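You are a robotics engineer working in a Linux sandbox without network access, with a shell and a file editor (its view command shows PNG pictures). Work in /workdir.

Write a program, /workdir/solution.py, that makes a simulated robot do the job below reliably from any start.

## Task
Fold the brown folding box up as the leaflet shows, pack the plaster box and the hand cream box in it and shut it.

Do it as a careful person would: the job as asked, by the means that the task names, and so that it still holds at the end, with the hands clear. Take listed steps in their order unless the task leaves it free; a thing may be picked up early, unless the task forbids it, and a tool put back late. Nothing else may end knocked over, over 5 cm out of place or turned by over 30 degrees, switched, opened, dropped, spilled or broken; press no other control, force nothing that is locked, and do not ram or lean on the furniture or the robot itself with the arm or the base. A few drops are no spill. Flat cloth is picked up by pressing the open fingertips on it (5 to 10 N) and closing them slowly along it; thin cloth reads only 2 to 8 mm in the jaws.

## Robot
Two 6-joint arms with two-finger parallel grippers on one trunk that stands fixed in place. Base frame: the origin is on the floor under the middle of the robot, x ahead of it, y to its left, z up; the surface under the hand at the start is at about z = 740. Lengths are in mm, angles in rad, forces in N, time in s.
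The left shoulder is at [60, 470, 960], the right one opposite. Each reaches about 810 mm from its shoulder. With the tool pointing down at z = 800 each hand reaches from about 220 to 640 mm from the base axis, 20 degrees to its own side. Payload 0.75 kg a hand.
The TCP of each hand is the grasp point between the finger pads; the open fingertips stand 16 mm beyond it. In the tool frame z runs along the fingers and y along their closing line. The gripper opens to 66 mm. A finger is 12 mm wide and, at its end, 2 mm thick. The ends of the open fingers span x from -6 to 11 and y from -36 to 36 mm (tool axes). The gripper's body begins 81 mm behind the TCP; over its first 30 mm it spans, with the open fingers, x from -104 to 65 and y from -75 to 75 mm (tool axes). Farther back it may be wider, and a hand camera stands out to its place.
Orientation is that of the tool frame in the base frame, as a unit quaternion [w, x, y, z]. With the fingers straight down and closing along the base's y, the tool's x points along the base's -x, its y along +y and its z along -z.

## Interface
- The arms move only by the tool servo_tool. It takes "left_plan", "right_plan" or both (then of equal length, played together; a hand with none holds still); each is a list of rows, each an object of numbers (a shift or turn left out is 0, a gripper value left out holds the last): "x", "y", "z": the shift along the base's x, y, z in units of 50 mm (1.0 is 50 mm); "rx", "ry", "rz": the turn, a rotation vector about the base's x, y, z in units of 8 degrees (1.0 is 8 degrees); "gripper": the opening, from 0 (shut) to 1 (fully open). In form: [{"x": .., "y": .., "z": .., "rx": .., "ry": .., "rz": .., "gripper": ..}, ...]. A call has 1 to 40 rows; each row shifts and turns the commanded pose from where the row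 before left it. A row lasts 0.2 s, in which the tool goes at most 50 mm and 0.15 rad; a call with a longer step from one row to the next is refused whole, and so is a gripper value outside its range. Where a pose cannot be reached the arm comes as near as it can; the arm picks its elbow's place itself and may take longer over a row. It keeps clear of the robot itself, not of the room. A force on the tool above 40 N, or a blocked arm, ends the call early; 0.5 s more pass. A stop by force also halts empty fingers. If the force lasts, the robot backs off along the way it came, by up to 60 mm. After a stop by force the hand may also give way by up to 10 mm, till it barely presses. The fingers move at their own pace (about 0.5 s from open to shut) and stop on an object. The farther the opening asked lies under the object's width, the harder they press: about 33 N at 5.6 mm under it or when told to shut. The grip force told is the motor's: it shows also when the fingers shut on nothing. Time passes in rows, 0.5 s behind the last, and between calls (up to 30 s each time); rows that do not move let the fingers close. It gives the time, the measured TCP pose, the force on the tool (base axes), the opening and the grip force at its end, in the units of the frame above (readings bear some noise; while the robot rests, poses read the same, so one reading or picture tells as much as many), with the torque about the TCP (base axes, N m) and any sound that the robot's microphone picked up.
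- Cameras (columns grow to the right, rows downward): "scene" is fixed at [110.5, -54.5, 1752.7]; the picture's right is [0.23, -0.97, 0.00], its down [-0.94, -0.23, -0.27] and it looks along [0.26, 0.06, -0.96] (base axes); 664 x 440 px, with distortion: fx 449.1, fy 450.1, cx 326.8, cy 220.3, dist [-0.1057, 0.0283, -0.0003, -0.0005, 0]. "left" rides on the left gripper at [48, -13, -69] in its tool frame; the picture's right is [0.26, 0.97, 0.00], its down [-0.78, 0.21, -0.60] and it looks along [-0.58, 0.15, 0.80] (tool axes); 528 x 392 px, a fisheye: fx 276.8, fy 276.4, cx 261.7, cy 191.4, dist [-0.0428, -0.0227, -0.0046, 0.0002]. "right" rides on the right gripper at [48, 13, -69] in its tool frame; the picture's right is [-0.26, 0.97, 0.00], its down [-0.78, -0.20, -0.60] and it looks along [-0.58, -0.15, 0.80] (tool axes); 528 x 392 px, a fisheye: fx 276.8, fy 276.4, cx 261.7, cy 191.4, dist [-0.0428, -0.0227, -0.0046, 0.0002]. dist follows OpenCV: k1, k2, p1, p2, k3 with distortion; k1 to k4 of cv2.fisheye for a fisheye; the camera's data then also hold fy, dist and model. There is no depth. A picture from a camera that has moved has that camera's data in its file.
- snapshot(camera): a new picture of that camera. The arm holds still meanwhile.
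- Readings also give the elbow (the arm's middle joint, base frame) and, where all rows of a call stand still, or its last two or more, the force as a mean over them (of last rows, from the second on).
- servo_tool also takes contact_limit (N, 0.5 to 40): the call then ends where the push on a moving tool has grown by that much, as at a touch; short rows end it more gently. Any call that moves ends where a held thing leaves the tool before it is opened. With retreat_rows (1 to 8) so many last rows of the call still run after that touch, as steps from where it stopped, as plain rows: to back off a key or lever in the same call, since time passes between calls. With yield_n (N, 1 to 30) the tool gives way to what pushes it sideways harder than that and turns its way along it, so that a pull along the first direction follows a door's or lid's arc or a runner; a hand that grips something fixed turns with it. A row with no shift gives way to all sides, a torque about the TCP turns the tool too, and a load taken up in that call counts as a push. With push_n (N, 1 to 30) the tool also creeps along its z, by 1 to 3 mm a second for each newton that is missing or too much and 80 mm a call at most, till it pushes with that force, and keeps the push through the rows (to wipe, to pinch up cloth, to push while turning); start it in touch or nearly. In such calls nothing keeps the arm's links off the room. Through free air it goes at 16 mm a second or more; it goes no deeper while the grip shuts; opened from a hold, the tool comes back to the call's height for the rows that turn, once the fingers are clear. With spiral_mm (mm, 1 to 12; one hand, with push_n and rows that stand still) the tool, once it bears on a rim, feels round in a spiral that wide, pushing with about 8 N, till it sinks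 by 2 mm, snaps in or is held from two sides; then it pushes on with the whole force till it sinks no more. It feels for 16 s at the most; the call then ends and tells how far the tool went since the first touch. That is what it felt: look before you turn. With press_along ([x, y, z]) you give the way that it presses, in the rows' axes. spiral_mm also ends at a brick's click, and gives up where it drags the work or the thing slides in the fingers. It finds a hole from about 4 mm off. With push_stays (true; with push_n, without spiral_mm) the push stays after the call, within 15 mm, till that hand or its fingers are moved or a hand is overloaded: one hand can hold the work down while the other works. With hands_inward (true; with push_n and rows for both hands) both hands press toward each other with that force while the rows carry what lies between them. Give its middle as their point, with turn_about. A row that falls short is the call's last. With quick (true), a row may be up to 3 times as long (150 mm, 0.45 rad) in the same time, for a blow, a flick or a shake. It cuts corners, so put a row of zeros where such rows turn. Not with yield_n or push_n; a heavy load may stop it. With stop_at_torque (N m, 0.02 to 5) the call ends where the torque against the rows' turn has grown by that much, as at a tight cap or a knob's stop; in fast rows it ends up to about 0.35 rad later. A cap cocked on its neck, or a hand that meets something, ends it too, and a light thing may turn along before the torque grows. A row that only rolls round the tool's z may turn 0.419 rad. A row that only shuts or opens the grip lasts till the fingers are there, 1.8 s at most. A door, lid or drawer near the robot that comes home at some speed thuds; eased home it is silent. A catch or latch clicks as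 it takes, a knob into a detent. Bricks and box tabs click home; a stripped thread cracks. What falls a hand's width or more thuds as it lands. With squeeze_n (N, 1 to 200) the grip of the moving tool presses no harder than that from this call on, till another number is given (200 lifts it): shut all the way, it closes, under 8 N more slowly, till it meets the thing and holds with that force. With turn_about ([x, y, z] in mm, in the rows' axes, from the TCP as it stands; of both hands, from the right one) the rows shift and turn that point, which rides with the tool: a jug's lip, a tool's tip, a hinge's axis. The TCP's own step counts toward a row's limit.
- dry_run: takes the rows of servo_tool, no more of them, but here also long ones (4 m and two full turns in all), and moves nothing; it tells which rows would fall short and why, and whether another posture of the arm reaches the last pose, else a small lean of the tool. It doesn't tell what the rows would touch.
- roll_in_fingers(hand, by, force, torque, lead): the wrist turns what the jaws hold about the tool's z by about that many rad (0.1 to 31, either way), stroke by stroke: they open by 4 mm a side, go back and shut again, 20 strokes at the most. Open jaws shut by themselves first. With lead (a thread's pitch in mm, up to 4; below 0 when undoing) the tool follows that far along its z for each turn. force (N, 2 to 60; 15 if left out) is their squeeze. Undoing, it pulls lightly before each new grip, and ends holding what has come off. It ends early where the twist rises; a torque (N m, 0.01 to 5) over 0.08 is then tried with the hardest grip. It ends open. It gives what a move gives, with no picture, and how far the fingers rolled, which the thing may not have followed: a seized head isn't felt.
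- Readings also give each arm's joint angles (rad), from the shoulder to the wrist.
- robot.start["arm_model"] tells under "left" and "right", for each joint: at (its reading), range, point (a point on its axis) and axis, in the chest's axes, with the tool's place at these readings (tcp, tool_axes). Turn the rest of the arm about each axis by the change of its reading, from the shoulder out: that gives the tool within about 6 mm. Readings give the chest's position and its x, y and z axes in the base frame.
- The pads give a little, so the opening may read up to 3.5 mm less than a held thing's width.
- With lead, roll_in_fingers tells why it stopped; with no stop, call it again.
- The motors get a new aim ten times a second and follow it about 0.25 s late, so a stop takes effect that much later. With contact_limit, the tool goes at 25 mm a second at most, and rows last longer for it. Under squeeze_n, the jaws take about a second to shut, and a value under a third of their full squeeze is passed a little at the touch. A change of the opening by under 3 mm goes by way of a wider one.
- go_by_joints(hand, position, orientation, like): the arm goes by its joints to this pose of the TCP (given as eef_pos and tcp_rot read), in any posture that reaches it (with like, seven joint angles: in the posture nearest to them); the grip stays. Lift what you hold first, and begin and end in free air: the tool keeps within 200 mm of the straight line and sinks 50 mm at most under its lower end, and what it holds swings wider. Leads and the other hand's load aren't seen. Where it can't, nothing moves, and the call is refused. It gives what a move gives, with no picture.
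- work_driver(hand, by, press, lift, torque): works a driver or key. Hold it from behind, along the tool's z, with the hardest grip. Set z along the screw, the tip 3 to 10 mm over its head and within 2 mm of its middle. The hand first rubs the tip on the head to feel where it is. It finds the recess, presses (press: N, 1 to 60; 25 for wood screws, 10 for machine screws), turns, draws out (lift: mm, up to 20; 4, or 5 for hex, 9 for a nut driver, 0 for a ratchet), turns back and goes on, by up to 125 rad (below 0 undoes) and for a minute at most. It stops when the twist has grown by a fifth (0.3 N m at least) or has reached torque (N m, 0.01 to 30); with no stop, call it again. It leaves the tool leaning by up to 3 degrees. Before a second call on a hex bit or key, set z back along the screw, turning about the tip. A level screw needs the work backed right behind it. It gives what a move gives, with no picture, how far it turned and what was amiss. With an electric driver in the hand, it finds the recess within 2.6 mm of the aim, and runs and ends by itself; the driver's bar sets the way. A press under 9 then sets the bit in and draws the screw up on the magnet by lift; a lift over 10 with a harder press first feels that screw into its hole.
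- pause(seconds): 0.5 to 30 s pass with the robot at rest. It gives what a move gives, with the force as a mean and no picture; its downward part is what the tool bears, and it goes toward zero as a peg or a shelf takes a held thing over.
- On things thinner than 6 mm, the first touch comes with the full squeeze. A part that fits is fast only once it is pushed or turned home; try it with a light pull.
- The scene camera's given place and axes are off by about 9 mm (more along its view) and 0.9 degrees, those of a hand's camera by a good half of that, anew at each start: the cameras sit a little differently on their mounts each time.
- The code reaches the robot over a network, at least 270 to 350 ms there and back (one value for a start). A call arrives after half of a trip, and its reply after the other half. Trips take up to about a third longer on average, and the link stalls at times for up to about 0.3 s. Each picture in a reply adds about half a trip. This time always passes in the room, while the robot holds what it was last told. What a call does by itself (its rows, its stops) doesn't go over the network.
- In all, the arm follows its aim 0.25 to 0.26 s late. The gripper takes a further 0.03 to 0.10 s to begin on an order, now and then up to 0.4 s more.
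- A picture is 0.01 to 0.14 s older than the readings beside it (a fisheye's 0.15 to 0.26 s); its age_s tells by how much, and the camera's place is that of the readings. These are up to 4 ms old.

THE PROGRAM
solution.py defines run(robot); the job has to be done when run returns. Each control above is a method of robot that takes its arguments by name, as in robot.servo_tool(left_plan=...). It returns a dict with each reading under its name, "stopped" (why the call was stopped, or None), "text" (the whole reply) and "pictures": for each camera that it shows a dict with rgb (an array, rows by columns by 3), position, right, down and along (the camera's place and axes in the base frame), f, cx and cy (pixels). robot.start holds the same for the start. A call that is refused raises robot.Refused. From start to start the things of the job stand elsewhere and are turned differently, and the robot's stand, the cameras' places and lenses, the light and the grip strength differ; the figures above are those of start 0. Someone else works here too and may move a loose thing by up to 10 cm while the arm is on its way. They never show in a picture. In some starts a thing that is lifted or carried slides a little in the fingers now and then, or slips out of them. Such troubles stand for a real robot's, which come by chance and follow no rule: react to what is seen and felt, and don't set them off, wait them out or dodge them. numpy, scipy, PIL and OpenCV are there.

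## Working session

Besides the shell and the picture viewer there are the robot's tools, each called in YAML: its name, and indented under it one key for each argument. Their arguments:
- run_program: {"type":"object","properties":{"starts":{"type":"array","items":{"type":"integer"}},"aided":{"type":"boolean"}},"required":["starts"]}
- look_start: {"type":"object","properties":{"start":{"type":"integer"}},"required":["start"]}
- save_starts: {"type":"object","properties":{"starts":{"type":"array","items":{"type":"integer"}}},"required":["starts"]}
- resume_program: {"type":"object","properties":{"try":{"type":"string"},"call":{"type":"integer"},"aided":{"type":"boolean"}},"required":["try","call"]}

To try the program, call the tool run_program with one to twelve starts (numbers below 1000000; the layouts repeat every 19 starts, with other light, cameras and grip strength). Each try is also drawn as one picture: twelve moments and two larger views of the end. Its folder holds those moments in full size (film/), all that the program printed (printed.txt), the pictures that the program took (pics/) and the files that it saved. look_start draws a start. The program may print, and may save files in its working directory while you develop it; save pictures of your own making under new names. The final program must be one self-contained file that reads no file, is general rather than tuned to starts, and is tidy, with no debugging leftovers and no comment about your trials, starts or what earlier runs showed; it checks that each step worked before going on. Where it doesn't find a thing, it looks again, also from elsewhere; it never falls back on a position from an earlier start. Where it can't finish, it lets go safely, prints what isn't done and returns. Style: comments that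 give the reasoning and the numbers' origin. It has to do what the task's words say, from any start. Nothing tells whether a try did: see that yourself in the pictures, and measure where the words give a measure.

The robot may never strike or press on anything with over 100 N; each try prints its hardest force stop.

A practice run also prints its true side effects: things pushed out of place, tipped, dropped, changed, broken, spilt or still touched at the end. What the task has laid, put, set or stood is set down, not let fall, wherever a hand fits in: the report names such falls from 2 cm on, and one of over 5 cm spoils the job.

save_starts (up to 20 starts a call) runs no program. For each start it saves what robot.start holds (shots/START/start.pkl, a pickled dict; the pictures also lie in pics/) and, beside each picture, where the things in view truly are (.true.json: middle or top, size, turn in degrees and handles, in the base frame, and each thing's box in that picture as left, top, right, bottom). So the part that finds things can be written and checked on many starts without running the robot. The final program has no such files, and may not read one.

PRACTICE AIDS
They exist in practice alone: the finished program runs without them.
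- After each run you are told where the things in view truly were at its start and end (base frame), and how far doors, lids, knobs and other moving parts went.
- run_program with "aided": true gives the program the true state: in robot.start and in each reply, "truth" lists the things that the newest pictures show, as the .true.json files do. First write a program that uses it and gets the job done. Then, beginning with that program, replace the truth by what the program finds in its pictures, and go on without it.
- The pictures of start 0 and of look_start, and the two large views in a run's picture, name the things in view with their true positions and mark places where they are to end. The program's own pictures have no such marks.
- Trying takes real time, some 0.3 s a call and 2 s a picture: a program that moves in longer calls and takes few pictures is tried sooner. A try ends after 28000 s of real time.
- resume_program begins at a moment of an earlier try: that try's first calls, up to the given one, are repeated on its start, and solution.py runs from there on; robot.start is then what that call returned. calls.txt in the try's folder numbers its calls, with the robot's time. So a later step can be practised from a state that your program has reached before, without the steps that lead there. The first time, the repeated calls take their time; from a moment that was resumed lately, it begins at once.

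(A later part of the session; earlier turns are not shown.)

```bash
cd /workdir; cat src/a_geometry* src/b_arm* src/c_box*
```

```text
"""Fold the brown box as the leaflet shows, pack the two goods in it and shut it.

Lengths are in mm and forces in N. Joint angles are in rad, all other angles in degrees.
"""
import contextlib
import copy
import itertools
import re
from collections import namedtuple

import cv2
import numpy as np
from scipy.spatial.transform import Rotation

TABLE = 740.0
UP = np.array([0, 0, 1.0])
SLACK = np.zeros(3)


class Trouble(Exception):
    """A step did not go as planned."""


class OutOfReach(Trouble):
    """A pose lies beyond what an arm can do."""


# ---------------------------------------------------------------- geometry

def sind(a):
    return np.sin(np.radians(a))


def cosd(a):
    return np.cos(np.radians(a))


def unit(v):
    return np.asarray(v, float) / (np.linalg.norm(v, axis=-1, keepdims=True) + 1e-9)


def turn(vector):
    return cv2.Rodrigues(np.asarray(vector, float))[0]


def turn_vector(matrix):
    return Rotation.from_matrix(matrix).as_rotvec()


def rot_x(a):
    return turn([np.radians(a), 0, 0])


def rot_y(a):
    return turn([0, np.radians(a), 0])


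def rot_z(a):
    return turn([0, 0, np.radians(a)])


def tool(yaw, lean=0, toward=0):
    """Fingers down, then leaned so that they point toward the azimuth given.

    At yaw 0 they close along y and the camera is on the -x side.
    """
    return rot_z(toward) @ rot_y(-lean) @ rot_z(yaw - toward) @ np.diag([-1.0, 1, -1])
from a_geometry import *
# ---------------------------------------------------------------- arms

# Link lengths and joint ranges as robot.start["arm_model"] gives them.
UPPER_ARM = np.array([59.55, 0, 300])
FOREARM = 300.0
HAND = 199.7
JOINT_LOW = np.array([-3.05, -1.81, 0.04, -3.05, -1.83, -3.05])
JOINT_HIGH = np.array([3.05, 1.22, 3.10, 3.05, 2.19, 3.05])
TIP = np.array([0, 0, 16.0])
JAW = 66.0
# How far the joints give under load, in N mm per rad.
STIFFNESS = np.array([180, 240, 240, 30, 150, 10]) * 1000.0
# Sag and friction of the joints, fitted to their readings after moves through free air.
SAG = np.radians([0, 0.68, 0.41, 1.9, 0.66, 0])
PLAY = np.radians([0.17, 0.5, 0.21, 0.07, 0.22, 0.22])
PLAY_BY_WEIGHT = np.radians([0, 0.33, 0.3, 0.6, 0, 0])

# A point of a path: place between the fingertips, tool axes, opening, force to exert.
Point = namedtuple("Point", "place axes opening force", defaults=(None,) * 4)


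class Arm:
    """One arm, commanded by where its fingertips truly are.

    The readings are off by an offset in each joint, which calibration finds. Friction makes a
    joint trail its command by a band of play, so the command is made to lead by that band.
    """

    def __init__(self, name, reading):
        self.name = name
        self.side = 1 if name == "left" else -1
        self.shoulder = np.array([60, 470 * self.side, 960.0])
        self.offsets = np.zeros(6)
        self.reading = reading
        self.opening = min(self.width(), JAW)
        self.friction = 1.0
        # Covariance of the command's place and turn and of the friction, see learn().
        self.doubt = np.diag([0] * 6 + [0.15 ** 2])
        self.restart()

    def restart(self):
        """At the start and after a stop, the command is the one that holds the arm where it is."""
        q = self.read_joints()
        self.command = self.forward(q + 0.85 * self.give(q, SLACK))[:2]
        self.goal = Point(*self.pose(), self.opening, np.zeros(3))
        self.lead = np.zeros(6)
        self.halted = True
        self.doubt = np.diag([2.5 ** 2] * 3 + [0.006 ** 2] * 3 + [self.doubt[6, 6]])

    def forward(self, q):
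        """The TCP, the tool's axes, and a point on and the direction of each joint's axis."""
        spin = -self.side
        waist = turn([0, 0, spin * q[0]])
        upper = waist @ turn([0, q[1], 0])
        fore = upper @ turn([0, q[2], 0])
        rolled = fore @ turn([0, 0, spin * q[3]])
        axes = rolled @ turn([0, q[4], 0]) @ turn([0, 0, spin * q[5]])
        elbow = self.shoulder + upper @ UPPER_ARM
        wrist = elbow + fore[:, 2] * FOREARM
        pivots = np.array([self.shoulder, self.shoulder, elbow, wrist, wrist, wrist])
        lines = np.array([spin * waist[:, 2], waist[:, 1], waist[:, 1],
                          spin * fore[:, 2], rolled[:, 1], spin * axes[:, 2]])
        return wrist + axes[:, 2] * HAND, axes, pivots, lines

    def inverse(self, tcp, axes):
        """Joint angles, elbow up, for a pose of the TCP."""
        wrist = tcp - axes[:, 2] * HAND - self.shoulder
        d, a, b = np.linalg.norm(wrist), np.linalg.norm(UPPER_ARM), FOREARM
        d = min(d, a + b - 0.01)
        azimuth = np.arctan2(wrist[1], wrist[0])
        polar = np.arctan2(np.hypot(wrist[0], wrist[1]), wrist[2])
        upper = (polar - np.arccos((a * a + d * d - b * b) / (2 * a * d))
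                 - np.arctan2(UPPER_ARM[0], UPPER_ARM[2]))
        fore = polar + np.arccos((b * b + d * d - a * a) / (2 * b * d))
        m = (turn([0, 0, azimuth]) @ turn([0, fore, 0])).T @ axes
        spin = -self.side
        return np.array([spin * azimuth, upper, fore - upper, spin * np.arctan2(m[1, 2], m[0, 2]),
                         np.arccos(m[2, 2]), spin * np.arctan2(m[2, 1], -m[2, 0])])

    def read_pose(self):
        w, x, y, z = self.reading[self.name + "_tcp_rot"]
        return (np.array(self.reading[self.name + "_eef_pos"], float),
                Rotation.from_quat([x, y, z, w]).as_matrix())

    def read_joints(self):
        return self.inverse(*self.read_pose())

    def width(self):
        return self.reading[self.name + "_width"]

    def force(self):
        return np.array(self.reading[self.name + "_contact_force"], float)

    def pose(self):
        tcp, axes = self.forward(self.read_joints() + self.offsets)[:2]
        return tcp + axes @ TIP, axes

    def joints_for(self, point):
        """What the joints have to read for the fingertips to be at this point."""
        q = self.inverse(point.place - point.axes @ TIP, point.axes) - self.offsets
        aim = q + self.give(q, point.force)
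        # Under 0.35 rad the elbow is so nearly straight that the arm cannot be steered.
        if min(q[2], aim[2]) < 0.35 or np.any(aim - self.play(q) < JOINT_LOW + 0.01) \
                or np.any(aim + self.play(q) > JOINT_HIGH - 0.01):
            raise OutOfReach(f"the {self.name} hand cannot reach {point.place.round()}")
        return q

    def path(self, *points, step=30):
        """One point for each row along straight lines. What a point leaves out stays as it is."""
        last, out = self.goal, []
        for point in points:
            point = Point(*(old if new is None else new for old, new in zip(last, point)))
            q0, q1 = self.joints_for(last), self.joints_for(point)
            swing = turn_vector(point.axes @ last.axes.T)
            # The shortest turn may lead the wrist past its stop, so long ones go by the joints.
            by_joints = abs(q1[5] - q0[5]) > 1.2
            angle = np.abs(q1 - q0)[[0, 3, 4, 5]].sum() if by_joints else np.linalg.norm(swing)
            count = int(np.ceil(max(np.linalg.norm(point.place - last.place) / step, angle / 0.11,
                                    np.linalg.norm(point.force - last.force) / 4, 1)))
            for t in np.arange(1, count + 1) / count:
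                axes = (self.forward(q0 + (q1 - q0) * t + self.offsets)[1] if by_joints
                        else turn(swing * t) @ last.axes)
                between = Point(*(old + (new - old) * t for old, new in zip(last, point)))
                out.append(between._replace(axes=axes))
            last = point
        return out

    def weight(self, q):
        """The lever of the arm's weight about each joint, in forearm lengths."""
        _, axes, pivots, lines = self.forward(q)
        levers = pivots[3] - pivots + 78 * axes[:, 2]
        levers[:2] += 0.64 * (pivots[2] - pivots[:2])
        return -np.cross(lines, levers)[:, 2] / FOREARM

    def give(self, q, force):
        """How far the joints bend under the arm's weight while the fingertips exert a force."""
        tcp, axes, pivots, lines = self.forward(q)
        return (np.cross(lines, tcp + axes @ TIP - pivots) @ force / STIFFNESS
                - SAG * self.weight(q))

    def downward(self):
        """The force to ask for to press straight down: the arm also draws in as it presses."""
        return 0.2 * unit((self.goal.place - self.shoulder) * (1, 1, 0)) - UP

    def play(self, q):
        """Half the friction band, which grows with the weight that a joint bears."""
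        return (PLAY + PLAY_BY_WEIGHT * np.abs(self.weight(q))) * [1, self.friction, 1, 1, 1, 1]

    def rows(self, path):
        """The rows of servo_tool for a path."""
        def solve(point):
            q = self.inverse(point.place - point.axes @ TIP, point.axes) - self.offsets
            return q, self.give(q, point.force)

        before, bent_before = self.read_joints(), solve(self.goal)[1]
        self.expected, self.slid = self.read_joints(), np.zeros(6)
        rows = []
        for point in path:
            q, bent = solve(point)
            play = self.play(q)
            # The lead crosses the band within the first millimetre or two of a new direction.
            self.lead = np.clip(self.lead + 12 * (q - before) + 3 * (bent - bent_before),
                                -play, play)
            before, bent_before = q, bent
            aim = q + self.lead
            slide = np.clip(self.expected, aim - play, aim + play) - self.expected
            self.slid = np.where(slide * self.slid < 0, 0, self.slid) + slide
            self.expected += slide
            tcp, axes = self.forward(aim + bent)[:2]
            shift, swing = tcp - self.command[0], turn_vector(axes @ self.command[1].T)
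            shift *= 49.5 / max(49.5, np.linalg.norm(shift))
            swing *= 0.148 / max(0.148, np.linalg.norm(swing))
            self.command = (self.command[0] + shift, turn(swing) @ self.command[1])
            row = dict(zip(("x", "y", "z", "rx", "ry", "rz"),
                           np.r_[shift / 50, np.degrees(swing) / 8].tolist()))
            if self.halted or abs(point.opening - self.opening) > 1e-6:
                self.opening, self.halted = point.opening, False
                row["gripper"] = float(np.clip(point.opening / JAW, 0, 1))
            rows.append(row)
        self.goal = path[-1]
        return rows

    def learn(self):
        """After a move through free air, correct what is believed of command and friction.

        The commanded pose is never told, so a Kalman filter infers it from the joints' misses.
        """
        q = self.read_joints()
        tcp, axes, pivots, lines = self.forward(q)
        moved = np.abs(self.slid) > np.radians(0.5)
        jacobian = np.c_[np.cross(lines, tcp - pivots), lines @ axes].T
        effect = np.c_[np.linalg.pinv(jacobian),
                       -np.eye(6)[1] * np.sign(self.slid) * self.play(q)][moved]
        self.doubt += np.diag([0.2 ** 2] * 3 + [0.0003 ** 2] * 3 + [0.01 ** 2])
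        if np.linalg.norm(tcp - self.forward(self.expected)[0]) > 8:
            self.doubt += np.diag([5 ** 2] * 3 + [0.01 ** 2] * 3 + [0])
        noise = np.radians(0.15) ** 2 * np.eye(moved.sum())
        gain = self.doubt @ effect.T @ np.linalg.inv(effect @ self.doubt @ effect.T + noise)
        change = gain @ (q - self.expected)[moved]
        self.doubt -= gain @ effect @ self.doubt
        self.command = (self.command[0] + change[:3], self.command[1] @ turn(change[3:6]))
        self.friction += change[6]


class Body:
    """Both arms and the calls that move them."""

    def __init__(self, robot):
        self.robot = robot
        reading = robot.pause(seconds=0.5)
        self.left, self.right = Arm("left", reading), Arm("right", reading)
        self.arms = (self.left, self.right)
        self.heard = ""
        self.carrying = False

    def call(self, name, **arguments):
        try:
            reply = getattr(self.robot, name)(**arguments)
        except self.robot.Refused as refusal:
            for arm in self.arms:
                arm.restart()
            raise Trouble(f"a call was refused: {refusal}")
        if "left_eef_pos" in reply:
            self.left.reading = self.right.reading = reply
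        self.heard += reply["text"]
        return reply

    def wait(self, seconds):
        self.call("pause", seconds=seconds)

    def follow(self, paths, touching=False):
        """Play a path for one arm or for both. A stop by force or by reach is a Trouble."""
        length, first = max(len(path) for path in paths.values()), 0
        resting = {arm: [arm.goal] for arm in self.arms if arm not in paths}
        for _ in range(length // 40 + 8):
            plans = {arm.name + "_plan":
                     arm.rows((path + path[-1:] * (length - len(path)))[first:first + 40])
                     for arm, path in paths.items()}
            reply = self.call("servo_tool", **plans)
            stopped = reply["stopped"] or ""
            if stopped or "out of reach" in reply["text"]:
                for arm in self.arms:
                    arm.restart()
                # Card that folds away between the fingers is told as a lost hold, and it can
                # jolt the resting hand. Then both hands take up their work again.
                row = re.search(r"row (\d+)", stopped)
                if self.carrying or not row or not (
                        "left the tool" in stopped
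                        or any(f"{arm.name} hand" in stopped for arm in resting)):
                    raise Trouble(stopped or "a move fell short")
                paths = resting | paths
                first += int(row[1]) - 1
                continue
            if not touching:
                for arm in paths.keys() - resting:
                    arm.learn()
            first += 40
            if first >= length:
                return
        raise Trouble("a move is stopped again and again")

    def move(self, arm, *points, step=30):
        self.follow({arm: arm.path(*points, step=step)})

    def push(self, arm, *points, step=4, **options):
        """A slow move in touch with something."""
        self.follow({arm: arm.path(*points, step=step)}, touching=True, **options)
from b_arm import *
# ---------------------------------------------------------------- the things

# The blank as the hand cameras measure it. Its own axes: origin in the middle of the floor,
# X across, Y toward the lid, Z up from the table.
CARD = 3.0
HALF_X, HALF_Y = 86.5, 76.5
WALL = 53.0
EAR_Y = 73.2
LID, LID_X, WING = 143.5, 82.3, 44.7

Panel = namedtuple("Panel", "parent hinge axis outline")


def cut_blank():
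    """The panels, parents first. Each outline begins and ends on the panel's hinge."""
    def across(parent, way, half):
        outline = half + [(-x, y) for x, y in reversed(half)]
        return Panel(parent, (0, half[0][1]), (way, 0), np.array(outline))

    panels = {
        "floor": across(None, 1, [(86.5, -76.5), (86.5, 76.5)]),
        "front wall": across("floor", -1, [(87.5, -76.5), (87.5, -129.5)]),
        "wall top": across("front wall", -1, [(85, -129.5), (85, -136.5)]),
        "inner wall": across("wall top", -1, [(84.5, -136.5), (81.5, -186.5), (65, -186.5),
                                              (63, -189.5), (32, -189.5), (30, -186.5)]),
        "back wall": across("floor", 1, [(85, 76.5), (85, 129.5)]),
        "lid": across("back wall", 1, [(82.3, 129.5), (82.3, 273)]),
        "flap": across("lid", 1, [(77, 273), (65, 318)]),
    }
    for name, k in (("near", -1), ("far", 1)):
        side = [(86.5, -73.2), (139.5, -73.2), (139.5, 73.2), (86.5, 73.2)]
        ear = [(90, 73.2), (90, 132.5), (126.5, 132.5), (138, 113), (138, 73.2)]
        wing = [(82.3, 136), (94, 141), (106, 152), (118, 169), (127, 188), (127, 249), (82.3, 265)]
        panels[name + " side"] = Panel("floor", (k * 86.5, 0), (0, -k), np.array(side) * (k, 1))
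        for end, e in ((" front ear", -1), (" back ear", 1)):
            panels[name + end] = Panel(name + " side", (0, e * 73.2), (e, 0),
                                       np.array(ear) * (k, e))
        panels[name + " wing"] = Panel("lid", (k * 82.3, 0), (0, -k), np.array(wing) * (k, 1))
    return panels


PANELS = cut_blank()
HINGES = list(PANELS)[1:]
SIDE_NAME = {-1: "near", 1: "far"}
END_NAME = {-1: "front", 1: "back"}


class Thing:
    """Something made of flat slabs that stands on the table, with axes of its own.

    Points along the rims of its slabs serve to draw it into a picture and to match it there.
    """

    def __init__(self, name, slabs):
        self.name = name
        self.state = {"x": 0.0, "y": 0.0, "z": TABLE, "yaw": 0.0}
        self.rims = []
        for outline, thickness in slabs:
            rim = []
            handed = np.sign(cv2.contourArea(np.float32(outline), True))
            for a, b in zip(outline, np.roll(outline, -1, axis=0)):
                count = int(np.linalg.norm(b - a) / 7) + 1
                dx, dy = unit(b - a)
                rim += [[np.r_[a + (b - a) * i / count, 0], [0, 0, thickness / 2], [dx, dy, 0],
                         [handed * dy, -handed * dx, 0]] for i in range(count)]
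            self.rims.append(np.array(rim))
        self.ends = np.cumsum([len(rim) for rim in self.rims])[:-1]

    def axes(self):
        return rot_z(self.state["yaw"])

    def to_base(self, place):
        return np.asarray(place, float) @ self.axes().T + [self.state[key] for key in "xyz"]

    def from_base(self, place):
        return (place - self.to_base([0, 0, 0])) @ self.axes()

    def but(self, changes):
        """A copy with some of its state changed."""
        other = copy.copy(self)
        other.state = self.state | changes
        return other

    def toward(self, changes, count):
        """Copies on the straight way to a changed state."""
        return [self.but({key: self.state[key] + t * (value - self.state[key])
                          for key, value in changes.items()}) for t in np.linspace(0, 1, count)]

    def rim(self):
        """The rim points' places, half thicknesses, directions and outward normals."""
        parts = []
        for rim, (axes, shift) in zip(self.rims, self.frames().values()):
            parts.append(rim @ axes.T)
            parts[-1][:, 0] += shift
        return np.concatenate(parts).transpose(1, 0, 2)


class Box(Thing):
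    """The folding box: where it lies and how far each crease is folded."""

    def __init__(self):
        super().__init__("folding box", [(panel.outline, CARD) for panel in PANELS.values()])
        self.state |= dict.fromkeys(HINGES, 0.0)

    def frames(self):
        """For each panel the turn and shift that take its flat middle plane to the base frame."""
        frames = {"floor": (self.axes(), self.to_base([0, 0, CARD / 2]))}
        for name in HINGES:
            panel = PANELS[name]
            fold = turn(np.array([*panel.axis, 0]) * np.radians(self.state[name]))
            hinge = np.array([*panel.hinge, 0])
            axes, shift = frames[panel.parent]
            frames[name] = (axes @ fold, shift + axes @ (hinge - fold @ hinge))
        return frames


class Good(Thing):
    """A block to pack. Its x runs along its length."""

    def __init__(self, name, size):
        self.size = np.array(size, float)
        corners = np.array([(1, 1), (-1, 1), (-1, -1), (1, -1)]) / 2
        super().__init__(name, [(corners * (a, b), c)
                                for a, b, c in (np.roll(size, -i) for i in range(3))])

    def frames(self):
        middle = self.to_base([0, 0, self.size[2] / 2])
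        return {i: (np.roll(self.axes(), -i, axis=1), middle) for i in range(3)}


GOODS = {"hand cream box": (118, 34, 26), "plaster box": (88, 52, 22)}
```

```bash
cd /workdir; cat src/d_vision.py src/e_eyes.py
```

```text
from c_box import *
# ---------------------------------------------------------------- pictures

# Hue, the half width of its range and saturation, where the table is taken for neutral grey.
COLOURS = {"folding box": (34, 16, 0.36), "hand cream box": (-8, 20, 0.22),
           "plaster box": (-151, 12, 0.46)}
GREY = 140.0
# The part of the table that is searched, as a grid of points.
CELL = 3.0
PLAN = np.stack(np.meshgrid(np.arange(130, 780, CELL), np.arange(-640, 700, CELL), [TABLE],
                            indexing="ij"), axis=-1)[:, :, 0]


class Camera:
    """What is learnt of a camera: how it is off on its mount, and its colour cast."""

    def __init__(self, picture, arm=None):
        self.arm = arm
        self.error = np.zeros(6)
        self.gains = np.ones(3, np.float32)
        view = View(self, picture)
        colours = view.at(view.rgb, view.project(PLAN[55:155, 100:360])).reshape(-1, 3)
        red, _, blue = colours.T
        table = colours[(blue > 80) & (red < 1.1 * blue) & (red > 0.7 * blue)]
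        if len(table) > 300:
            self.gains = GREY / np.median(table, axis=0)


class View:
    """A picture and the pose of the camera that took it."""

    def __init__(self, camera, picture):
        self.camera, self.lens = camera, picture
        self.rgb = cv2.GaussianBlur(picture["rgb"].astype(np.float32), (0, 0), 0.7) * camera.gains
        self.light = self.rgb.mean(axis=2)
        self.chroma = self.rgb @ np.exp(2j * np.pi / 3 * np.arange(3)).astype(np.complex64)
        self.place = np.array(picture["position"], float)
        self.axes = np.array([picture["right"], picture["down"], picture["along"]], float).T
        if camera.arm:
            tcp, axes = camera.arm.read_pose()
            self.joints = camera.arm.read_joints()
            self.place, self.axes = (self.place - tcp) @ axes, axes.T @ self.axes
        self.paints = {}

    def pose(self):
        arm, error = self.camera.arm, self.camera.error
        place, axes = self.place + error[:3], turn(error[3:]) @ self.axes
        if arm:
            tcp, hand = arm.forward(self.joints + arm.offsets)[:2]
            return tcp + hand @ place, hand @ axes
        return place, axes

    def project(self, points):
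        """Pixels for points in the base frame, by OpenCV's lens models."""
        place, axes = self.pose()
        x, y, z = np.moveaxis((points - place) @ axes, -1, 0)
        k, radius = self.lens["dist"], np.hypot(x, y) + 1e-9
        if self.lens["model"] == "fisheye":
            t, terms = np.minimum(np.arctan2(radius, z), 1.35), (k[3], k[2], k[1], k[0], 1)
        else:
            t, terms = np.tan(np.minimum(np.arctan2(radius, z), 1.0)), (k[4], k[1], k[0], 1)
        scale = t * np.polyval(terms, t * t) / radius
        return np.stack([self.lens["cx"] + self.lens["f"] * x * scale,
                         self.lens["cy"] + self.lens["fy"] * y * scale], axis=-1)

    @staticmethod
    def at(image, pixels):
        return cv2.remap(image, pixels.astype(np.float32), None, cv2.INTER_LINEAR)

    def tint(self, name):
        """How much of a thing's colour each pixel has, and which pixels show the thing."""
        hue, width, saturation = COLOURS[name]
        chroma = self.chroma * np.exp(-1j * np.radians(hue))
        tint = np.float32(np.where(abs(np.angle(chroma, deg=True)) < width, chroma.real, 0))
        own = np.uint8(tint > saturation / 2 * (self.light + 20))
        if name in GOODS:
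            # Their white labels lie within a coloured rim.
            for rim in cv2.findContours(own, cv2.RETR_EXTERNAL, cv2.CHAIN_APPROX_SIMPLE)[0]:
                cv2.fillConvexPoly(own, cv2.convexHull(rim), 1)
        return tint, own

    def paint(self, name):
        """A thing's tint, and what each pixel says of it.

        It says 1 for the thing, -1 for something else and 0 where the black robot may hide it.
        """
        if name not in self.paints:
            tint, own = self.tint(name)
            other = np.clip((self.light - 65) / 25, 0, 1)
            if name in GOODS:
                other[self.tint("folding box")[1] > 0] = 1
            else:
                other[sum(self.tint(good)[1] for good in GOODS) > 0] = 0
            self.paints[name] = tint, np.float32(np.where(own, 1, -other))
        return self.paints[name]

    def draw(self, thing):
        """The pixels that a thing should cover."""
        middle, half = thing.rim()[:2]
        mask = np.zeros(self.light.shape, np.uint8)
        for pixels in self.project(np.array([middle - half, middle, middle + half])):
            for outline in np.split(np.int32(pixels * 8), thing.ends):
                cv2.fillPoly(mask, [outline], 1, shift=3)
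        return cv2.morphologyEx(mask, cv2.MORPH_CLOSE, np.ones((5, 5), np.uint8))

    def agreement(self, thing):
        return float((self.draw(thing) * self.paint(thing.name)[1]).sum())

    def match(self, thing, reach):
        """Seek a thing's colour edge up to so many pixels from where its outline should be.

        Gives a function for the misses in pixels, and how many points were in plain view.
        """
        middle, half, along, outward = thing.rim()
        pixels, to_face, along, outward = self.project(
            np.array([middle, middle + half, middle + along, middle + outward]))
        normal = unit((along - pixels)[:, ::-1] * (1, -1))
        normal *= np.sign(((outward - pixels) * normal).sum(axis=1, keepdims=True))
        face = np.sign(((to_face - pixels) * normal).sum(axis=1, keepdims=True))
        pixels = self.project(middle + face * half)

        def across(image, steps):
            return self.at(image, pixels[:, None] + np.asarray(steps)[..., None] * normal[:, None])

        tint, says = self.paint(thing.name)
        free = ~across(self.draw(thing), [3, 6]).any(axis=1)
        in_view = free & (abs(across(says, [-4, 4])) > 0.7).all(axis=1)
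        steps = np.arange(-reach - 4, reach + 5)
        runs = np.lib.stride_tricks.sliding_window_view(across(says, steps), 9, axis=1)
        edge = ((runs[..., :3].min(axis=2) > 0.5) & (runs[..., 7:].max(axis=2) < -0.5)
                & (runs[..., 4] > 0.3) & (runs[..., 5] <= 0.3))
        step = steps[4:-4][np.argmin(np.where(edge, abs(steps[4:-4]), 999), axis=1)] + 0.5
        # The edge lies where the tint falls: the middle of that fall gives parts of a pixel.
        fall = np.maximum(-np.diff(across(tint, step[:, None] + np.arange(-2.5, 3))), 0) + 1e-6
        step += fall @ np.arange(-2, 3) / fall.sum(axis=1)
        found = free & edge.any(axis=1)
        target, normal, face = (pixels + step[:, None] * normal)[found], normal[found], face[found]

        def misses(rim):
            return ((self.project(rim[0, found] + face * rim[1, found]) - target) * normal).sum(1)

        return misses, (in_view | found).sum()

    def search(self, thing):
        """Try a thing at all places and turns. Gives the best one's score, up to 1, and pose."""
        pixels = self.project(PLAN)
        seen = self.at(self.paint(thing.name)[1], pixels)
        # The outline is drawn where there is most of the colour, for the right perspective.
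        span = int(np.ptp(thing.rim()[0], axis=0).max() / CELL)
        peak = np.unravel_index(cv2.blur(np.maximum(seen, 0), (span, span)).argmax(), seen.shape)
        for _ in range(2):
            peak = np.clip(peak, span // 2 + 8, np.array(seen.shape) - span // 2 - 8)
            best = (-1,)
            for yaw in range(-180, 180, 4):
                guess = thing.but({"yaw": yaw})
                shift = PLAN[tuple(peak)] - guess.rim()[0].mean(axis=0)
                x, y, _ = guess.to_base([0, 0, 0]) + shift
                inside = self.at(self.draw(guess.but({"x": x, "y": y})), pixels)
                around = cv2.dilate(inside, np.ones((9, 9), np.uint8)) - inside
                left, top, width, height = cv2.boundingRect(around)
                if not width:
                    continue
                pattern = np.float32(inside / inside.sum() - around / around.sum()) / 2
                _, score, _, (column, row) = cv2.minMaxLoc(cv2.matchTemplate(
                    seen, pattern[top:top + height, left:left + width], cv2.TM_CCORR))
                if score > best[0]:
                    cells = np.array([row - top, column - left])
                    best = (score, {"x": x + cells[0] * CELL, "y": y + cells[1] * CELL,
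                                    "yaw": yaw}, peak + cells)
            if best[0] < 0:
                return 0, {}
            peak = best[2]
        return best[:2]


def fit(thing, views, unknowns, reach):
    """Adjust numbers until a thing's outline lies on its edges in all views.

    Each unknown is (container, key, standard deviation before the fit). Gives the share of the
    outline in view that is confirmed, for each view, and the deviations after the fit.
    """
    spread = np.array([deviation for _, _, deviation in unknowns])
    first = np.array([container[key] for container, key, _ in unknowns], float)

    def misses(change):
        for (container, key, _), value in zip(unknowns, first + change * spread):
            container[key] = value
        rim = thing.rim()
        return [measure(rim) for measure, _ in matches]

    change = np.zeros(len(unknowns))
    for pixels in np.geomspace(reach, 4, 4 + reach // 6).astype(int):
        matches = [view.match(thing, pixels) for view in views]
        miss = np.concatenate(misses(change))
        slopes = np.array([np.concatenate(misses(change + nudge)) - miss
                           for nudge in np.eye(len(change)) / 1000]).T * 1000
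        step = np.zeros(len(change))
        for _ in range(6):
            # Far misses count little. Neighbouring points err together, hence the 4.
            weights = 1 / (4 * ((pixels / 4) ** 2 + (miss + slopes @ step) ** 2))
            knowledge = slopes.T * weights @ slopes + np.eye(len(change))
            step = -np.linalg.solve(knowledge, slopes.T * weights @ miss + change)
        change += step
        left = misses(change)
    confirmed = np.array([(abs(miss) < 3).sum() for miss in left])
    in_view = np.array([count for _, count in matches])
    return confirmed, in_view, np.sqrt(np.diag(np.linalg.inv(knowledge))) * spread
from d_vision import *
# ---------------------------------------------------------------- keeping track of the box

# Where the box is worked on, and how far it may lie from there: both arms reach all of it.
BENCH = {"x": 383.0, "y": 73.0, "yaw": 2.0}
LEEWAY = {"x": 13.0, "y": 14.0, "yaw": 5.0}
# Poses for calibration: place (y toward the hand's own side), yaw and lean. Their wide turns
# tell the errors of the joints from those of the camera's mount.
OUTLOOKS = (((-40, 80, 200), 0, 10), ((0, 140, 150), -90, 15), ((0, 40, 70), -90, 5),
            ((0, 110, 130), 90, 50), ((-30, 120, 120), 0, 35), ((-70, 70, 60), 0, 0),
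            ((90, 60, 60), 90, 20), ((-80, 40, 60), 90, 15))


class Observer(Body):
    """The robot with its cameras, and what it has seen of the box."""

    def __init__(self, robot):
        super().__init__(robot)
        self.box = Box()
        self.cameras = {name: Camera(robot.start["pictures"][name], arm) for name, arm in
                        (("scene", None), ("left", self.left), ("right", self.right))}

    def look(self, name):
        return View(self.cameras[name], self.call("snapshot", camera=name)["pictures"][name])

    def at(self, place, axes, opening=JAW, finger=None, force=SLACK):
        """A Point from the box's axes. The place is that of the middle between the fingertips,
        or of the fingertip that lies in the direction `finger`.
        """
        side = 0 if finger is None else np.sign(np.dot(finger, axes[:, 1]))
        axes = self.box.axes() @ axes
        # The middle of a fingertip lies 3 mm along the tool's x.
        return Point(self.box.to_base(place) - axes @ [3, side * opening / 2, 0], axes, opening,
                     self.box.axes() @ force)

    @staticmethod
    def facing(arm, lean):
        """Fingers side by side across the box, leaning in from the arm's own end of it."""
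        return tool(90 * arm.side, lean, -90 * arm.side)

    def lid_is_up(self):
        return self.box.rim()[0][:, 2].max() > TABLE + 125

    def rise(self, arm, height):
        place = np.r_[arm.goal.place[:2], max(TABLE + height, arm.goal.place[2])]
        return Point(force=SLACK), Point(place)

    def park(self, *arms):
        """Out of the scene camera's sight of the table."""
        self.follow({arm: arm.path(*self.rise(arm, 200),
                                   Point(np.array([300, 440 * arm.side, TABLE + 260]), tool(0), JAW),
                                   step=45) for arm in arms})

    def stand_by(self, *arms):
        """To where each hand is out of the other's way and its camera sees the whole box."""
        paths = {}
        for arm in arms:
            if arm is self.left and self.lid_is_up():
                points = *self.rise(arm, 270), self.at((-60, 230, 270), tool(0, 10, -90))
            else:
                points = *self.rise(arm, 80), self.at((0, 115 * arm.side, 130), self.facing(arm, 45))
            paths[arm] = arm.path(*points)
        self.follow(paths)

    def overlook(self, arm, y):
        """Pictures of the whole table: from a raised hand, and from above past that hand."""
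        self.move(arm, *self.rise(arm, 200),
                  Point(np.array([270, y * arm.side, TABLE + 280]), tool(0, 15), JAW), Point(), step=45)
        return [self.look("scene"), self.look(arm.name)]

    def seek(self, thing, arm):
        """Search the table for a thing, from more places as long as it is not seen well."""
        finds = [self.look("scene").search(thing)]
        for y in (200, 20, 380):
            if max(score for score, _ in finds) < 0.72:
                finds += [view.search(thing) for view in self.overlook(arm, y)]
        score, pose = max(finds, key=lambda find: find[0])
        if score < 0.5:
            raise Trouble(f"the {thing.name} is not to be seen")
        thing.state |= pose

    def calibrate(self, count):
        """Find the errors of joints and cameras from pictures of the flat blank."""
        self.park(*self.arms)
        self.seek(self.box, self.left)
        views = [self.look("scene")]
        for arm in self.arms:
            k = arm.side
            anchor = np.array([BENCH["x"], k * max(k * self.box.state["y"], -50), TABLE])
            for place, yaw, lean in OUTLOOKS[:count]:
                self.move(arm, Point(anchor + np.multiply(place, (1, k, 1)),
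                                     tool(k * yaw, lean, -90 * k)), Point())
                views.append(self.look(arm.name))
            self.park(arm)
        # The deviations are those that the robot's description gives.
        unknowns = [(self.box.state, "x", 20), (self.box.state, "y", 20), (self.box.state, "yaw", 3)]
        for camera in self.cameras.values():
            scale = 0.6 if camera.arm else 1
            unknowns += [(camera.error, i, scale * (7 if i < 3 else 0.012)) for i in range(6)]
        unknowns += [(arm.offsets, i, 0.03) for arm in self.arms for i in range(6)]
        confirmed, in_view, _ = fit(self.box, views, unknowns, 50)
        if confirmed.sum() < 40 * len(views) or np.any(confirmed < 0.7 * in_view - 5):
            raise Trouble("the pictures of the blank do not agree; it may have been moved")

    def survey(self, cameras=("left", "right", "scene"), expected=None):
        """Measure where the box lies, and the creases for which an angle is expected."""
        expected = expected or {}
        state = self.box.state
        views = [self.look(name) for name in cameras]
        pose = [(state, "x", 10), (state, "y", 10), (state, "yaw", 4)]
        before = dict(state)
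        for guide in [None] + views[::-1]:
            state |= before | expected
            if guide:
                state |= guide.search(self.box)[1]
            fit(self.box, views, pose, 20)
            for name, angle in 2 * list(expected.items()):
                # Where a panel does not show in the outline, the expected angle stands.
                state[name] = max(np.arange(-70, 150, 7.0), key=lambda a: sum(
                    view.agreement(self.box.but({name: a})) for view in views) - 2 * abs(a - angle))
            confirmed, in_view, _ = fit(self.box, views,
                                        pose + [(state, name, 10) for name in expected], 12)
            if confirmed.sum() > max(25, 0.6 * in_view.sum()):
                return
        state |= before
        raise Trouble("the box does not look as it should")

    def require(self, name, low, high):
        if not low <= self.box.state[name] <= high:
            raise Trouble(f"the {name} is at {self.box.state[name]:.0f} degrees")
```

```bash
cd /workdir; cat src/f_fold.py
```

```text
from e_eyes import *
# ---------------------------------------------------------------- folding

# A crease that is held for this long keeps 0.6 of its angle, so 155 degrees leave a right angle.
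SETTING = 8
AHEAD = np.array([0, 1.0, 0])


class Folder(Observer):
    """The steps of the leaflet. The left hand works at the lid's end, the right at the front."""

    def other(self, arm):
        return self.right if arm is self.left else self.left

    def along_with_box(self, goal, point):
        """The Points that take a hand along while the box goes to a new place."""
        points = []
        for self.box in self.box.toward(goal, 7):
            points.append(point())
        return points

    def slide_blank(self, goal):
        """Both hands press on the flat blank and slide it. They lean as far as their reach needs."""
        def on(arm, z, force=SLACK):
            return self.at((0, 140 * arm.side - 20, z), axes[arm], 40, force=force)

        axes = dict.fromkeys(self.arms, tool(0))
        for arm in self.arms:
            distance = np.linalg.norm((on(arm, 0).place - arm.shoulder)[:2])
            axes[arm] = tool(0, max(distance - 560, 0) / 3.6, -50 * arm.side - self.box.state["yaw"])
        self.follow({arm: arm.path(on(arm, 70), on(arm, 16)) for arm in self.arms})
        stages = [[on(arm, 5) for arm in self.arms]]
        stages += self.along_with_box(goal, lambda: [on(arm, 5, -8 * UP) for arm in self.arms])
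        self.follow({arm: arm.path(*points, step=7) for arm, points in zip(self.arms, zip(*stages))},
                    touching=True)

    def slide_tray(self, goal):
        """One hand takes the box by its near side and slides it."""
        arm = self.left if self.box.state["y"] > 140 else self.right

        def grip(z=25, opening=0):
            return self.at((1 - HALF_X, 0, z), self.facing(arm, 20), opening)

        self.stand_by(*self.arms)
        self.move(arm, grip(90, 40), grip(25, 40), step=15)
        self.push(arm, grip())
        self.push(arm, *self.along_with_box(goal, grip), step=7)
        self.push(arm, grip(25, 40))

    def centre(self, share=1.0, x=BENCH["x"]):
        """Bring the box to its working place, to within this share of the leeway."""
        goal = BENCH | {"x": x}
        for _ in range(6):
            if all(abs(self.box.state[key] - goal[key]) < share * LEEWAY[key] for key in goal):
                return
            if self.box.state["near side"] > 80:
                self.slide_tray(goal)
            else:
                self.slide_blank(goal)
            self.stand_by(*self.arms)
            self.survey()
        raise Trouble("the box does not slide to where both hands reach it")

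    def hold(self, arm, x, y, force=16, height=80):
        """Press the floor on the table with both fingertips."""
        axes = self.facing(arm, 15 if arm is self.left else 28)
        self.move(arm, *self.rise(arm, height), self.at((x, y, height), axes),
                  self.at((x, y, 15), axes))
        self.push(arm, self.at((x, y, 3), axes), Point(force=force * arm.downward()))

    def braced(self, arm, *points, step=3):
        """A push during which the holding hand leans against it, so that the box stays put."""
        holder, path = self.other(arm), arm.path(*points, step=step)
        brace = [holder.goal._replace(force=np.r_[-0.65 * point.force[:2], holder.goal.force[2]])
                 for point in path]
        self.follow({arm: path, holder: brace}, touching=True)

    def around(self, hinge, outward, axes):
        """Gives Points for the outer fingertip by its angle and radius about a crease of the floor.

        It presses toward the crease and pulls along the arc; the hand leans out by `lean`.
        """
        hinge, outward = np.r_[hinge, 0.5], np.r_[outward, 0.0]

        def point(angle, radius, press=0, pull=0, lean=5, lift=0, opening=JAW):
            radial = outward * cosd(angle) + UP * sind(angle)
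            along = UP * cosd(angle) - outward * sind(angle)
            return self.at(hinge + radius * radial + lift * UP,
                           turn(np.cross(UP, outward) * np.radians(lean)) @ axes,
                           opening, outward, pull * along - press * radial)

        return point

    def pry(self, arm, point, radii, angles, press, pull):
        """Lift a flat panel by the friction of a fingertip that is pressed against its edge."""
        width = radii[0]
        self.move(arm, point(0, width + 6, lift=80), point(0, width + 6, lift=10))
        self.braced(arm, point(0, width + 6), point(0, width + 6, 0, -3), point(0, width, 4, -3),
                    point(0, width, press, -3))
        self.braced(arm, *[point(angle, radius, press, pull)
                           for angle, radius in zip(angles, radii)], step=width / 15)
        self.wait(3)
        self.braced(arm, point(angles[-1], radii[-1]), point(angles[-1] - 5, width + 10), step=10)

    def loosen_side(self, k):
        """Bend a flat side up, so that a finger gets under it."""
        arm, name = self.left, SIDE_NAME[k] + " side"
        for _ in range(3):
            self.hold(self.right, -20 * k, 5, 20)
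            self.survey(("left", "scene"))
            self.pry(arm, self.around((k * HALF_X, 28), (k, 0), self.facing(arm, 3)),
                     [WALL] * 7, np.linspace(4, 42, 7), 14, 5)
            self.survey(("left", "scene"), {name: 18})
            if self.box.state[name] > 8:
                return
            if k < 0:
                # The finger may have caught the table's edge instead of the card's.
                self.stand_by(*self.arms)
                self.centre(0.4, BENCH["x"] + 16)
        raise Trouble(f"the fingertip slips off the {name}")

    def raise_side(self, k):
        """Step 2. The side is folded over to its stop, from where it springs back to upright."""
        arm, name = self.left, SIDE_NAME[k] + " side"
        if self.box.state[name] < 12:
            self.loosen_side(k)
            self.hold(self.right, -20 * k, -25, height=15)
            start = 16
        else:
            self.hold(self.right, -20 * k, -25)
            self.survey(("left", "scene"))
            start = min(self.box.state[name], 70)
        point = self.around((k * HALF_X, 50), (k, 0), self.facing(arm, 15))

        def under(angle, touch=1):
            # The edge now lies 11 mm up the finger's pad, which leans by 12 degrees.
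            x, z = WALL * cosd(angle) + 1.5 * sind(angle) - 2.3, WALL * sind(angle) - 11
            return point(np.degrees(np.arctan2(z, x)), np.hypot(x, z) + 7 * (1 - touch),
                         touch * np.interp(angle, [10, 30, 60], [8, 6, 0]),
                         touch * min(4, (angle - start) / 3), lean=8)

        if arm.goal.place[2] > TABLE + 70:
            self.move(arm, point(0, WALL + 8, lift=80))
        self.braced(arm, under(start, 0), step=8)
        self.braced(arm, *[under(angle) for angle in np.linspace(start, 75, 9)], step=4)
        self.braced(arm, *[point(angle, 40, 0, np.interp(angle, [130, 160], [5, 12]), lift=1,
                                 lean=np.interp(angle, [90, 130, 160], [8, 5, 0]))
                           for angle in np.linspace(85, 156, 6)], step=4)
        lowest = arm.goal.place[2]
        for _ in range(3):
            short = arm.pose()[0][2] - lowest
            if short > 1 and arm.force()[2] < 28:
                self.push(arm, Point(arm.goal.place - min(short, 6) * UP))
        self.wait(SETTING)
        self.braced(arm, point(100, 45), point(90, 90), step=10)
        self.stand_by(*self.arms)
        self.survey(expected={name: 94, SIDE_NAME[k] + " front ear": -30,
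                              SIDE_NAME[k] + " back ear": -30})
        self.require(name, 88, 104)

    def fold_ear(self, k, e):
        """Step 3. One finger sweeps the ear in; then the jaws pinch it against its side."""
        arm = self.left if e > 0 else self.right
        name = f"{SIDE_NAME[k]} {END_NAME[e]} ear"
        axes = self.facing(arm, 26 if name == "far front ear" else 18)
        self.hold(self.other(arm), 18 * k, -5 - 20 * e)
        self.survey((arm.name, "scene"))

        def point(angle, radius, z, opening, finger, shift=(0, 0)):
            x, y = np.add(shift, (88 - radius * sind(angle), EAR_Y + radius * cosd(angle)))
            return self.at((k * x, e * y, z), axes, opening, (k * finger, 0, 0))

        def sweep(angle, opening, radius=45, z=9):
            # Pushed higher up, the ear would tilt the side and dig into the floor.
            return point(angle, radius, z, opening, 1, (0, 5))

        def pinch(angle, opening, radius=38, z=29, inward=0):
            return point(angle, radius, z, opening, -1, (-inward, 0))

        if self.box.state[name] < 45:
            behind = np.clip(self.box.state[name] - 20, -65, -30)
            self.move(arm, sweep(behind, JAW, 60, 80), sweep(behind, JAW, 60))
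            self.push(arm, sweep(0, JAW), sweep(25, 50), *[sweep(a, 30) for a in (50, 75, 100)],
                      step=8)
            self.wait(5)
            self.move(arm, sweep(70, 30), sweep(35, 30, 62), pinch(32, 44, 68), step=15)
        else:
            self.move(arm, pinch(32, 44, 68, 80), pinch(32, 44, 68))
        self.push(arm, pinch(105, 44), step=10)
        self.push(arm, pinch(106, 37), pinch(120, 33), step=30)
        self.push(arm, pinch(132, 28, 36, inward=2), pinch(143, 23, 36, inward=3), step=30)
        self.wait(SETTING)
        self.move(arm, pinch(125, 32, 36, inward=3), pinch(100, 39), pinch(75, 39),
                  pinch(70, 39, z=85), step=20)
        self.stand_by(*self.arms)
        self.survey(expected={name: 86, SIDE_NAME[k] + " side": 91})
        self.require(name, 76, 100)

    def raise_front(self):
        """Step 4. The inner wall is bent up first, so that a finger gets under it."""
        arm = self.right
        point = self.around((0, -HALF_Y), (0, -1), tool(0))
        angles = np.linspace(4, 46, 8)
        for _ in range(5):
            # The panels buckle as they rise, so their edge comes nearer. Under a harder press the
            # crease behind the wall's top would give before the one in front of it, and then
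            # the tabs would end above the floor.
            self.pry(arm, point, 110 - angles ** 2 / 200, angles, 9, 3)
            self.survey(("right", "scene"), {"wall top": 10})
            if self.box.state["wall top"] > 12:
                break
        else:
            raise Trouble("the fingertip slips off the inner wall")
        self.braced(arm, point(2, 120, lean=15), point(2, 120, lean=15, opening=20), step=10)
        self.braced(arm, *[point(angle, 102 - 12 * sind(angle), 4 * cosd(angle) ** 2, 2, lean=15,
                                 opening=20) for angle in np.linspace(2, 88, 9)], step=6)
        self.wait(3)
        self.survey(("right", "scene"), {"front wall": 75, "wall top": 25})
        self.move(arm, self.astride(-124, 104, 20), self.astride(-124, 134, 20), step=15)
        self.require("front wall", 55, 100)
        self.box.state |= {"front wall": 36, "wall top": 22, "inner wall": 0}

    def astride(self, y, z, opening, lean=15, finger=AHEAD):
        """A Point with the fingers in line across the front wall."""
        return self.at((0, y, z), tool(0, lean, 90), opening, finger)

    def roll_front(self):
        """Step 5. One finger rolls the inner wall over the ears; the other backs the front wall."""
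        arm, point = self.right, self.astride
        if self.box.state["wall top"] + self.box.state["inner wall"] < 60:
            self.move(arm, point(-180, 134, 10), point(-180, 45, 10), step=15)
            self.push(arm, point(-119, 66, 10), point(-80, 75, 10), step=6)
            # Of the two creases the first has to give first: the finger starts close to them.
            for angle, radius, opening, force in ((25, 22, 16, 7), (50, 26, 29, 5), (70, 31, 42, 2),
                                                  (90, 37, 52, 0)):
                radial, along = rot_x(-angle) @ UP, self.box.axes() @ rot_x(-angle) @ AHEAD
                _, y, z = (0, -74, 53) + radius * radial
                self.braced(arm, point(y, z, opening)._replace(force=force * along), step=5)
            self.push(arm, point(-40, 41, 48), step=8)
        else:
            # It has been rolled before and has sprung out again.
            self.move(arm, *[point(-150, z, 44, 50, -AHEAD) for z in (100, 33)], step=15)
            self.push(arm, point(-100, 34, 44, 50, -AHEAD), point(-75, 40, 38, 50, -AHEAD))
            self.push(arm, point(-58, 55, 25, 40)._replace(force=-6 * UP), step=2)
            self.push(arm, point(-46, 47, 33, 18), step=2)
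        # The box is let go, so that it centres itself between the closing fingers.
        self.move(self.left, Point(force=SLACK), self.at((0, 65, 85), self.facing(self.left, 15)))
        self.stand_by(self.left)
        self.box.state |= {"front wall": 90, "wall top": 80, "inner wall": 99}
        self.heard = ""
        # The tabs scrape over the floor. They jam unless the grip is low and the tray hangs in it.
        for stage in ((-42, 30, 40, 8), (-46, 20, 36, 2), (-52, 11, 27, 2), (-58, 12, 20, 3),
                      (-62, 15, 15, 4), (-69, 18, 2, 4)):
            self.push(arm, point(*stage), step=8)

    def seat_tabs(self):
        """The fingers slide down the wall that they pinch and drag the two tabs into their slots."""
        arm = self.right
        self.push(arm, self.astride(-70, 4, 2, 2))
        force = 10
        for _ in range(5):
            if self.heard.count("click") < 2:
                self.push(arm, Point(force=force * arm.downward()))
                self.wait(3)
                # They slide at about the force of the grip; 27 N stay well under the robot's stop.
                force += np.clip(27 - arm.force()[2], 0, 6)
        self.push(arm, Point(force=SLACK))
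        return self.heard.count("click") >= 2

    def lock_front(self):
        """The end of step 5. The wall is squeezed again and again, until the tabs are home."""
        arm, point = self.right, self.astride
        for _ in range(6):
            # Three layers of card between the jaws mean that the tabs are over their slots.
            if arm.width() < 3 * CARD + 0.5 and self.seat_tabs():
                break
            opening = arm.width() + 4
            self.push(arm, point(opening / 2 - 75, 14, opening, 2), Point(),
                      point(opening / 2 - 75, 9 if 16 < opening < 29 else 12, opening, 2))
            self.push(arm, point(-69, 14, 2, 3), Point())
        else:
            self.move(arm, *[point(-50, z, JAW, 2) for z in (12, 14, 16, 110)], step=10)
            raise Trouble("the tabs have not clicked")
        self.move(arm, *[point(-60, z, 26, 2) for z in (12, 14, 16, 110)], step=10)
        self.stand_by(arm)
        self.box.state |= {name: 90 for name in HINGES if name.endswith(("side", "ear"))}
        self.survey(expected={"front wall": 90})
        self.require("front wall", 82, 98)

    def fold_front(self):
        """Steps 4 and 5, from wherever they have got to."""
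        if self.box.state["front wall"] < 80:
            self.hold(self.left, 0, 20, 18)
            self.survey(("right", "scene"))
            if self.box.state["front wall"] < 30:
                self.raise_front()
            self.roll_front()
        else:
            self.move(self.right, self.astride(-60, 90, 26, 2), self.astride(-60, 14, 26, 2), step=15)
        self.lock_front()

    def hold_front(self):
        """Press on the top of the front wall, leaning away from the lid."""
        arm = self.right

        def point(z, press=0):
            return self.at((0, -70, z), self.facing(arm, 45), force=-press * UP)

        self.move(arm, *self.rise(arm, 70), point(70))
        self.push(arm, point(59), point(59, 14))

    def raise_back(self):
        """Step 6. The right hand tips the tray, so that the left gets under the far end of the lid."""
        arm, holder = self.left, self.right

        def grip(tilt=0, opening=3, z=22, press=0):
            return self.at([0, -78, tilt / 6] + rot_x(tilt) @ [0, 5, z], tool(0, tilt, 90), opening,
                           force=-press * UP)

        def sweep(angle, radius, z=2):
            return self.at((0, HALF_Y + radius * cosd(angle), z + radius * sind(angle)),
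                           self.facing(arm, 33), 50)

        self.move(holder, grip(0, 36, 80), grip(0, 36), step=15)
        self.push(holder, grip())
        self.push(holder, grip(6), grip(12))
        # The edge is now 60 mm up, so the fingers can stay above what lies on the table there.
        self.move(arm, sweep(24, 300), sweep(7, 255), sweep(8, 224), step=15)
        self.push(arm, sweep(14, 226), step=10)
        self.push(holder, grip(6), grip(press=10))
        self.push(arm, *[sweep(angle, 222) for angle in range(30, 101, 10)], step=12)
        self.wait(3)
        self.move(arm, sweep(80, 226), sweep(60, 226), sweep(45, 226), step=20)
        self.push(holder, grip(), grip(0, 36))
        self.move(holder, grip(0, 36, 80))
        self.hold_front()
        # With the back wall stopped by the ears, the lid's own crease gives.
        self.push(arm, *[sweep(angle, 222) for angle in range(50, 91, 10)],
                  *[sweep(angle, 165, 54) for angle in range(100, 143, 7)], step=15)
        self.wait(SETTING)
        self.move(arm, sweep(110, 170, 54), sweep(85, 222), sweep(60, 230), sweep(60, 300), step=20)
        self.box.state |= {"back wall": 47, "lid": 27}
        self.stand_by(arm)
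        self.survey(expected={"back wall": 47, "lid": 27})
        self.require("back wall", 35, 70)
        self.require("lid", 12, 45)

    def twist(self, name, grip, angles, approach, opening):
        """Grip a panel of the raised lid and turn it through these angles about its crease."""
        arm = self.left
        if not self.right.goal.force.any():
            self.hold_front()
        self.move(arm, grip(angles[0], approach, opening))
        self.survey(expected={key: self.box.state[key] for key in ("back wall", "lid")})
        self.move(arm, grip(angles[0], approach, opening), grip(angles[0], 0, opening), step=20)
        self.push(arm, Point(opening=0))
        if arm.width() < 0.8:
            raise Trouble(f"the fingers have missed the {name}")
        self.push(arm, *[grip(angle) for angle in angles], step=8)
        self.wait(SETTING)
        if arm.width() < 0.8:
            raise Trouble(f"the {name} has slipped out of the fingers")
        rest = 0.61 * angles[-1]
        self.push(arm, grip(0.8 * angles[-1]), grip(rest), step=8)
        self.push(arm, Point(opening=25))
        self.move(arm, grip(rest, approach, 25))
        self.stand_by(arm)

    def on_panel(self, name, place, slant, hand, opening, changes):
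        """A Point with a panel between the jaws, coming from the flap's end."""
        axes, shift = self.box.but(changes).frames()[name]
        jaws = axes @ rot_z(slant) @ np.array([[-hand, 0, 0], [0, 0, -1], [0, -hand, 0]])
        return Point(shift + axes @ np.r_[place, 0] - 3 * jaws[:, 0], jaws, opening, SLACK)

    def fold_wing(self, k):
        """Step 7. As the wing nears the lid, the hand slants to stay clear of that."""
        name, state = SIDE_NAME[k] + " wing", self.box.state

        def grip(angle, out=0, opening=0):
            # In line with the back wall the lid would snap through, so it is kept well bent.
            changes = {name: angle, "lid": np.interp(angle - state[name], [0, 50], [state["lid"], 41])}
            # The hand pushes the flap aside, which is easy as long as it meets the flap's edge.
            slant = np.interp(angle, [80, 140, 158, 163], [10, 26, 31, 40])
            return self.on_panel(name, (118 * k, 233 + out), -k * slant, k, opening, changes)

        self.twist(name, grip, np.r_[np.linspace(state[name], 158, 16), 163], 110, 50)
        self.survey(expected={"back wall": 45, "lid": 25, "flap": -39, name: 93})
        # Once a wing is half way in, it hardly shows in any outline.
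        self.require(name, 60, 125)

    def fold_flap(self):
        """The rest of step 7. The lid is bent back a little, to make room for the hand."""
        state = self.box.state

        def grip(angle, out=0, opening=0):
            changes = {key: np.interp(angle - state["flap"], [0, 60], [state[key], bent])
                       for key, bent in (("back wall", 42), ("lid", 18))} | {"flap": angle}
            return self.on_panel("flap", (0, 288 + out), max(angle, 0) / 4, 1, opening, changes)

        self.twist("flap", grip, np.linspace(state["flap"], 100, 14), 65, JAW)
        self.survey(expected={"back wall": 34, "lid": 21, "flap": 56})
        self.require("flap", 0, 130)

    def before(self, y, z, press=0, lean=47):
        """A Point for the right hand as it reaches in low from the front."""
        return self.at((0, y, z), self.facing(self.right, lean), force=-press * UP)

    def tuck_flap(self):
        """One left finger keeps the back wall up while the other lowers the lid."""
        arm, helper, before = self.left, self.right, self.before

        def behind(y, z, lean):
            return self.at((0, y, z), tool(0, lean, -90), finger=AHEAD - UP)

        # The right fingertips keep the box from sliding away.
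        self.move(helper, before(-100, 70), before(-95, 38, lean=42), before(-83, 38, lean=42),
                  step=15)
        self.move(arm, behind(300, 200, 40), behind(225, 44, 55), step=20)
        self.push(arm, behind(95, 44, 55), step=8)
        self.push(arm, behind(80, 44, 45), behind(80, 44, 38), behind(80, 44, 32))
        self.box.state["back wall"] = 90
        self.survey(("right", "scene"), {"lid": 64, "flap": 56})
        self.require("lid", 55, 72)
        y, z = HALF_Y - LID * sind(self.box.state["lid"]), 54.5 + LID * cosd(self.box.state["lid"])
        arc = [before(y - 4 - 31 * sind(angle), z + 31 * cosd(angle))
               for angle in np.linspace(100, 183, 9)]
        self.move(helper, before(-115, 52), before(-115, z + 5), arc[0], step=20)
        # The flap has to point back at the hinge to pass behind the front wall.
        self.push(helper, *arc)
        self.follow({helper: helper.path(before(-62, 68), step=4),
                     arm: arm.path(behind(80, 43, 27), behind(80, 42, 23), step=1.5)}, touching=True)
        self.move(helper, before(-100, 75), step=10)
        self.survey(("right", "scene"), {"lid": 78, "flap": 96})
        self.require("flap", 80, 180)
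        self.push(arm, behind(80, 42, 18), behind(80, 42, 14))

    def shut(self):
        """Step 8. Pressed home, the lid is held by the friction of its wings and its flap."""
        arm, helper, before = self.left, self.right, self.before
        if self.box.state["lid"] < 75:
            self.tuck_flap()
        self.move(helper, before(-90, 90), before(-58, 85))
        self.push(helper, before(-58, 58), before(-58, 58, 1.5))
        self.box.state |= {"back wall": 89, "lid": 92, "flap": 88}
        self.move(arm, Point(arm.goal.place + self.box.axes() @ (0, 30, 45)), step=10)
        self.wait(SETTING)
        self.stand_by(*self.arms)
        self.survey(expected={"lid": 92, "flap": 88})
        self.require("lid", 84, 99)
```

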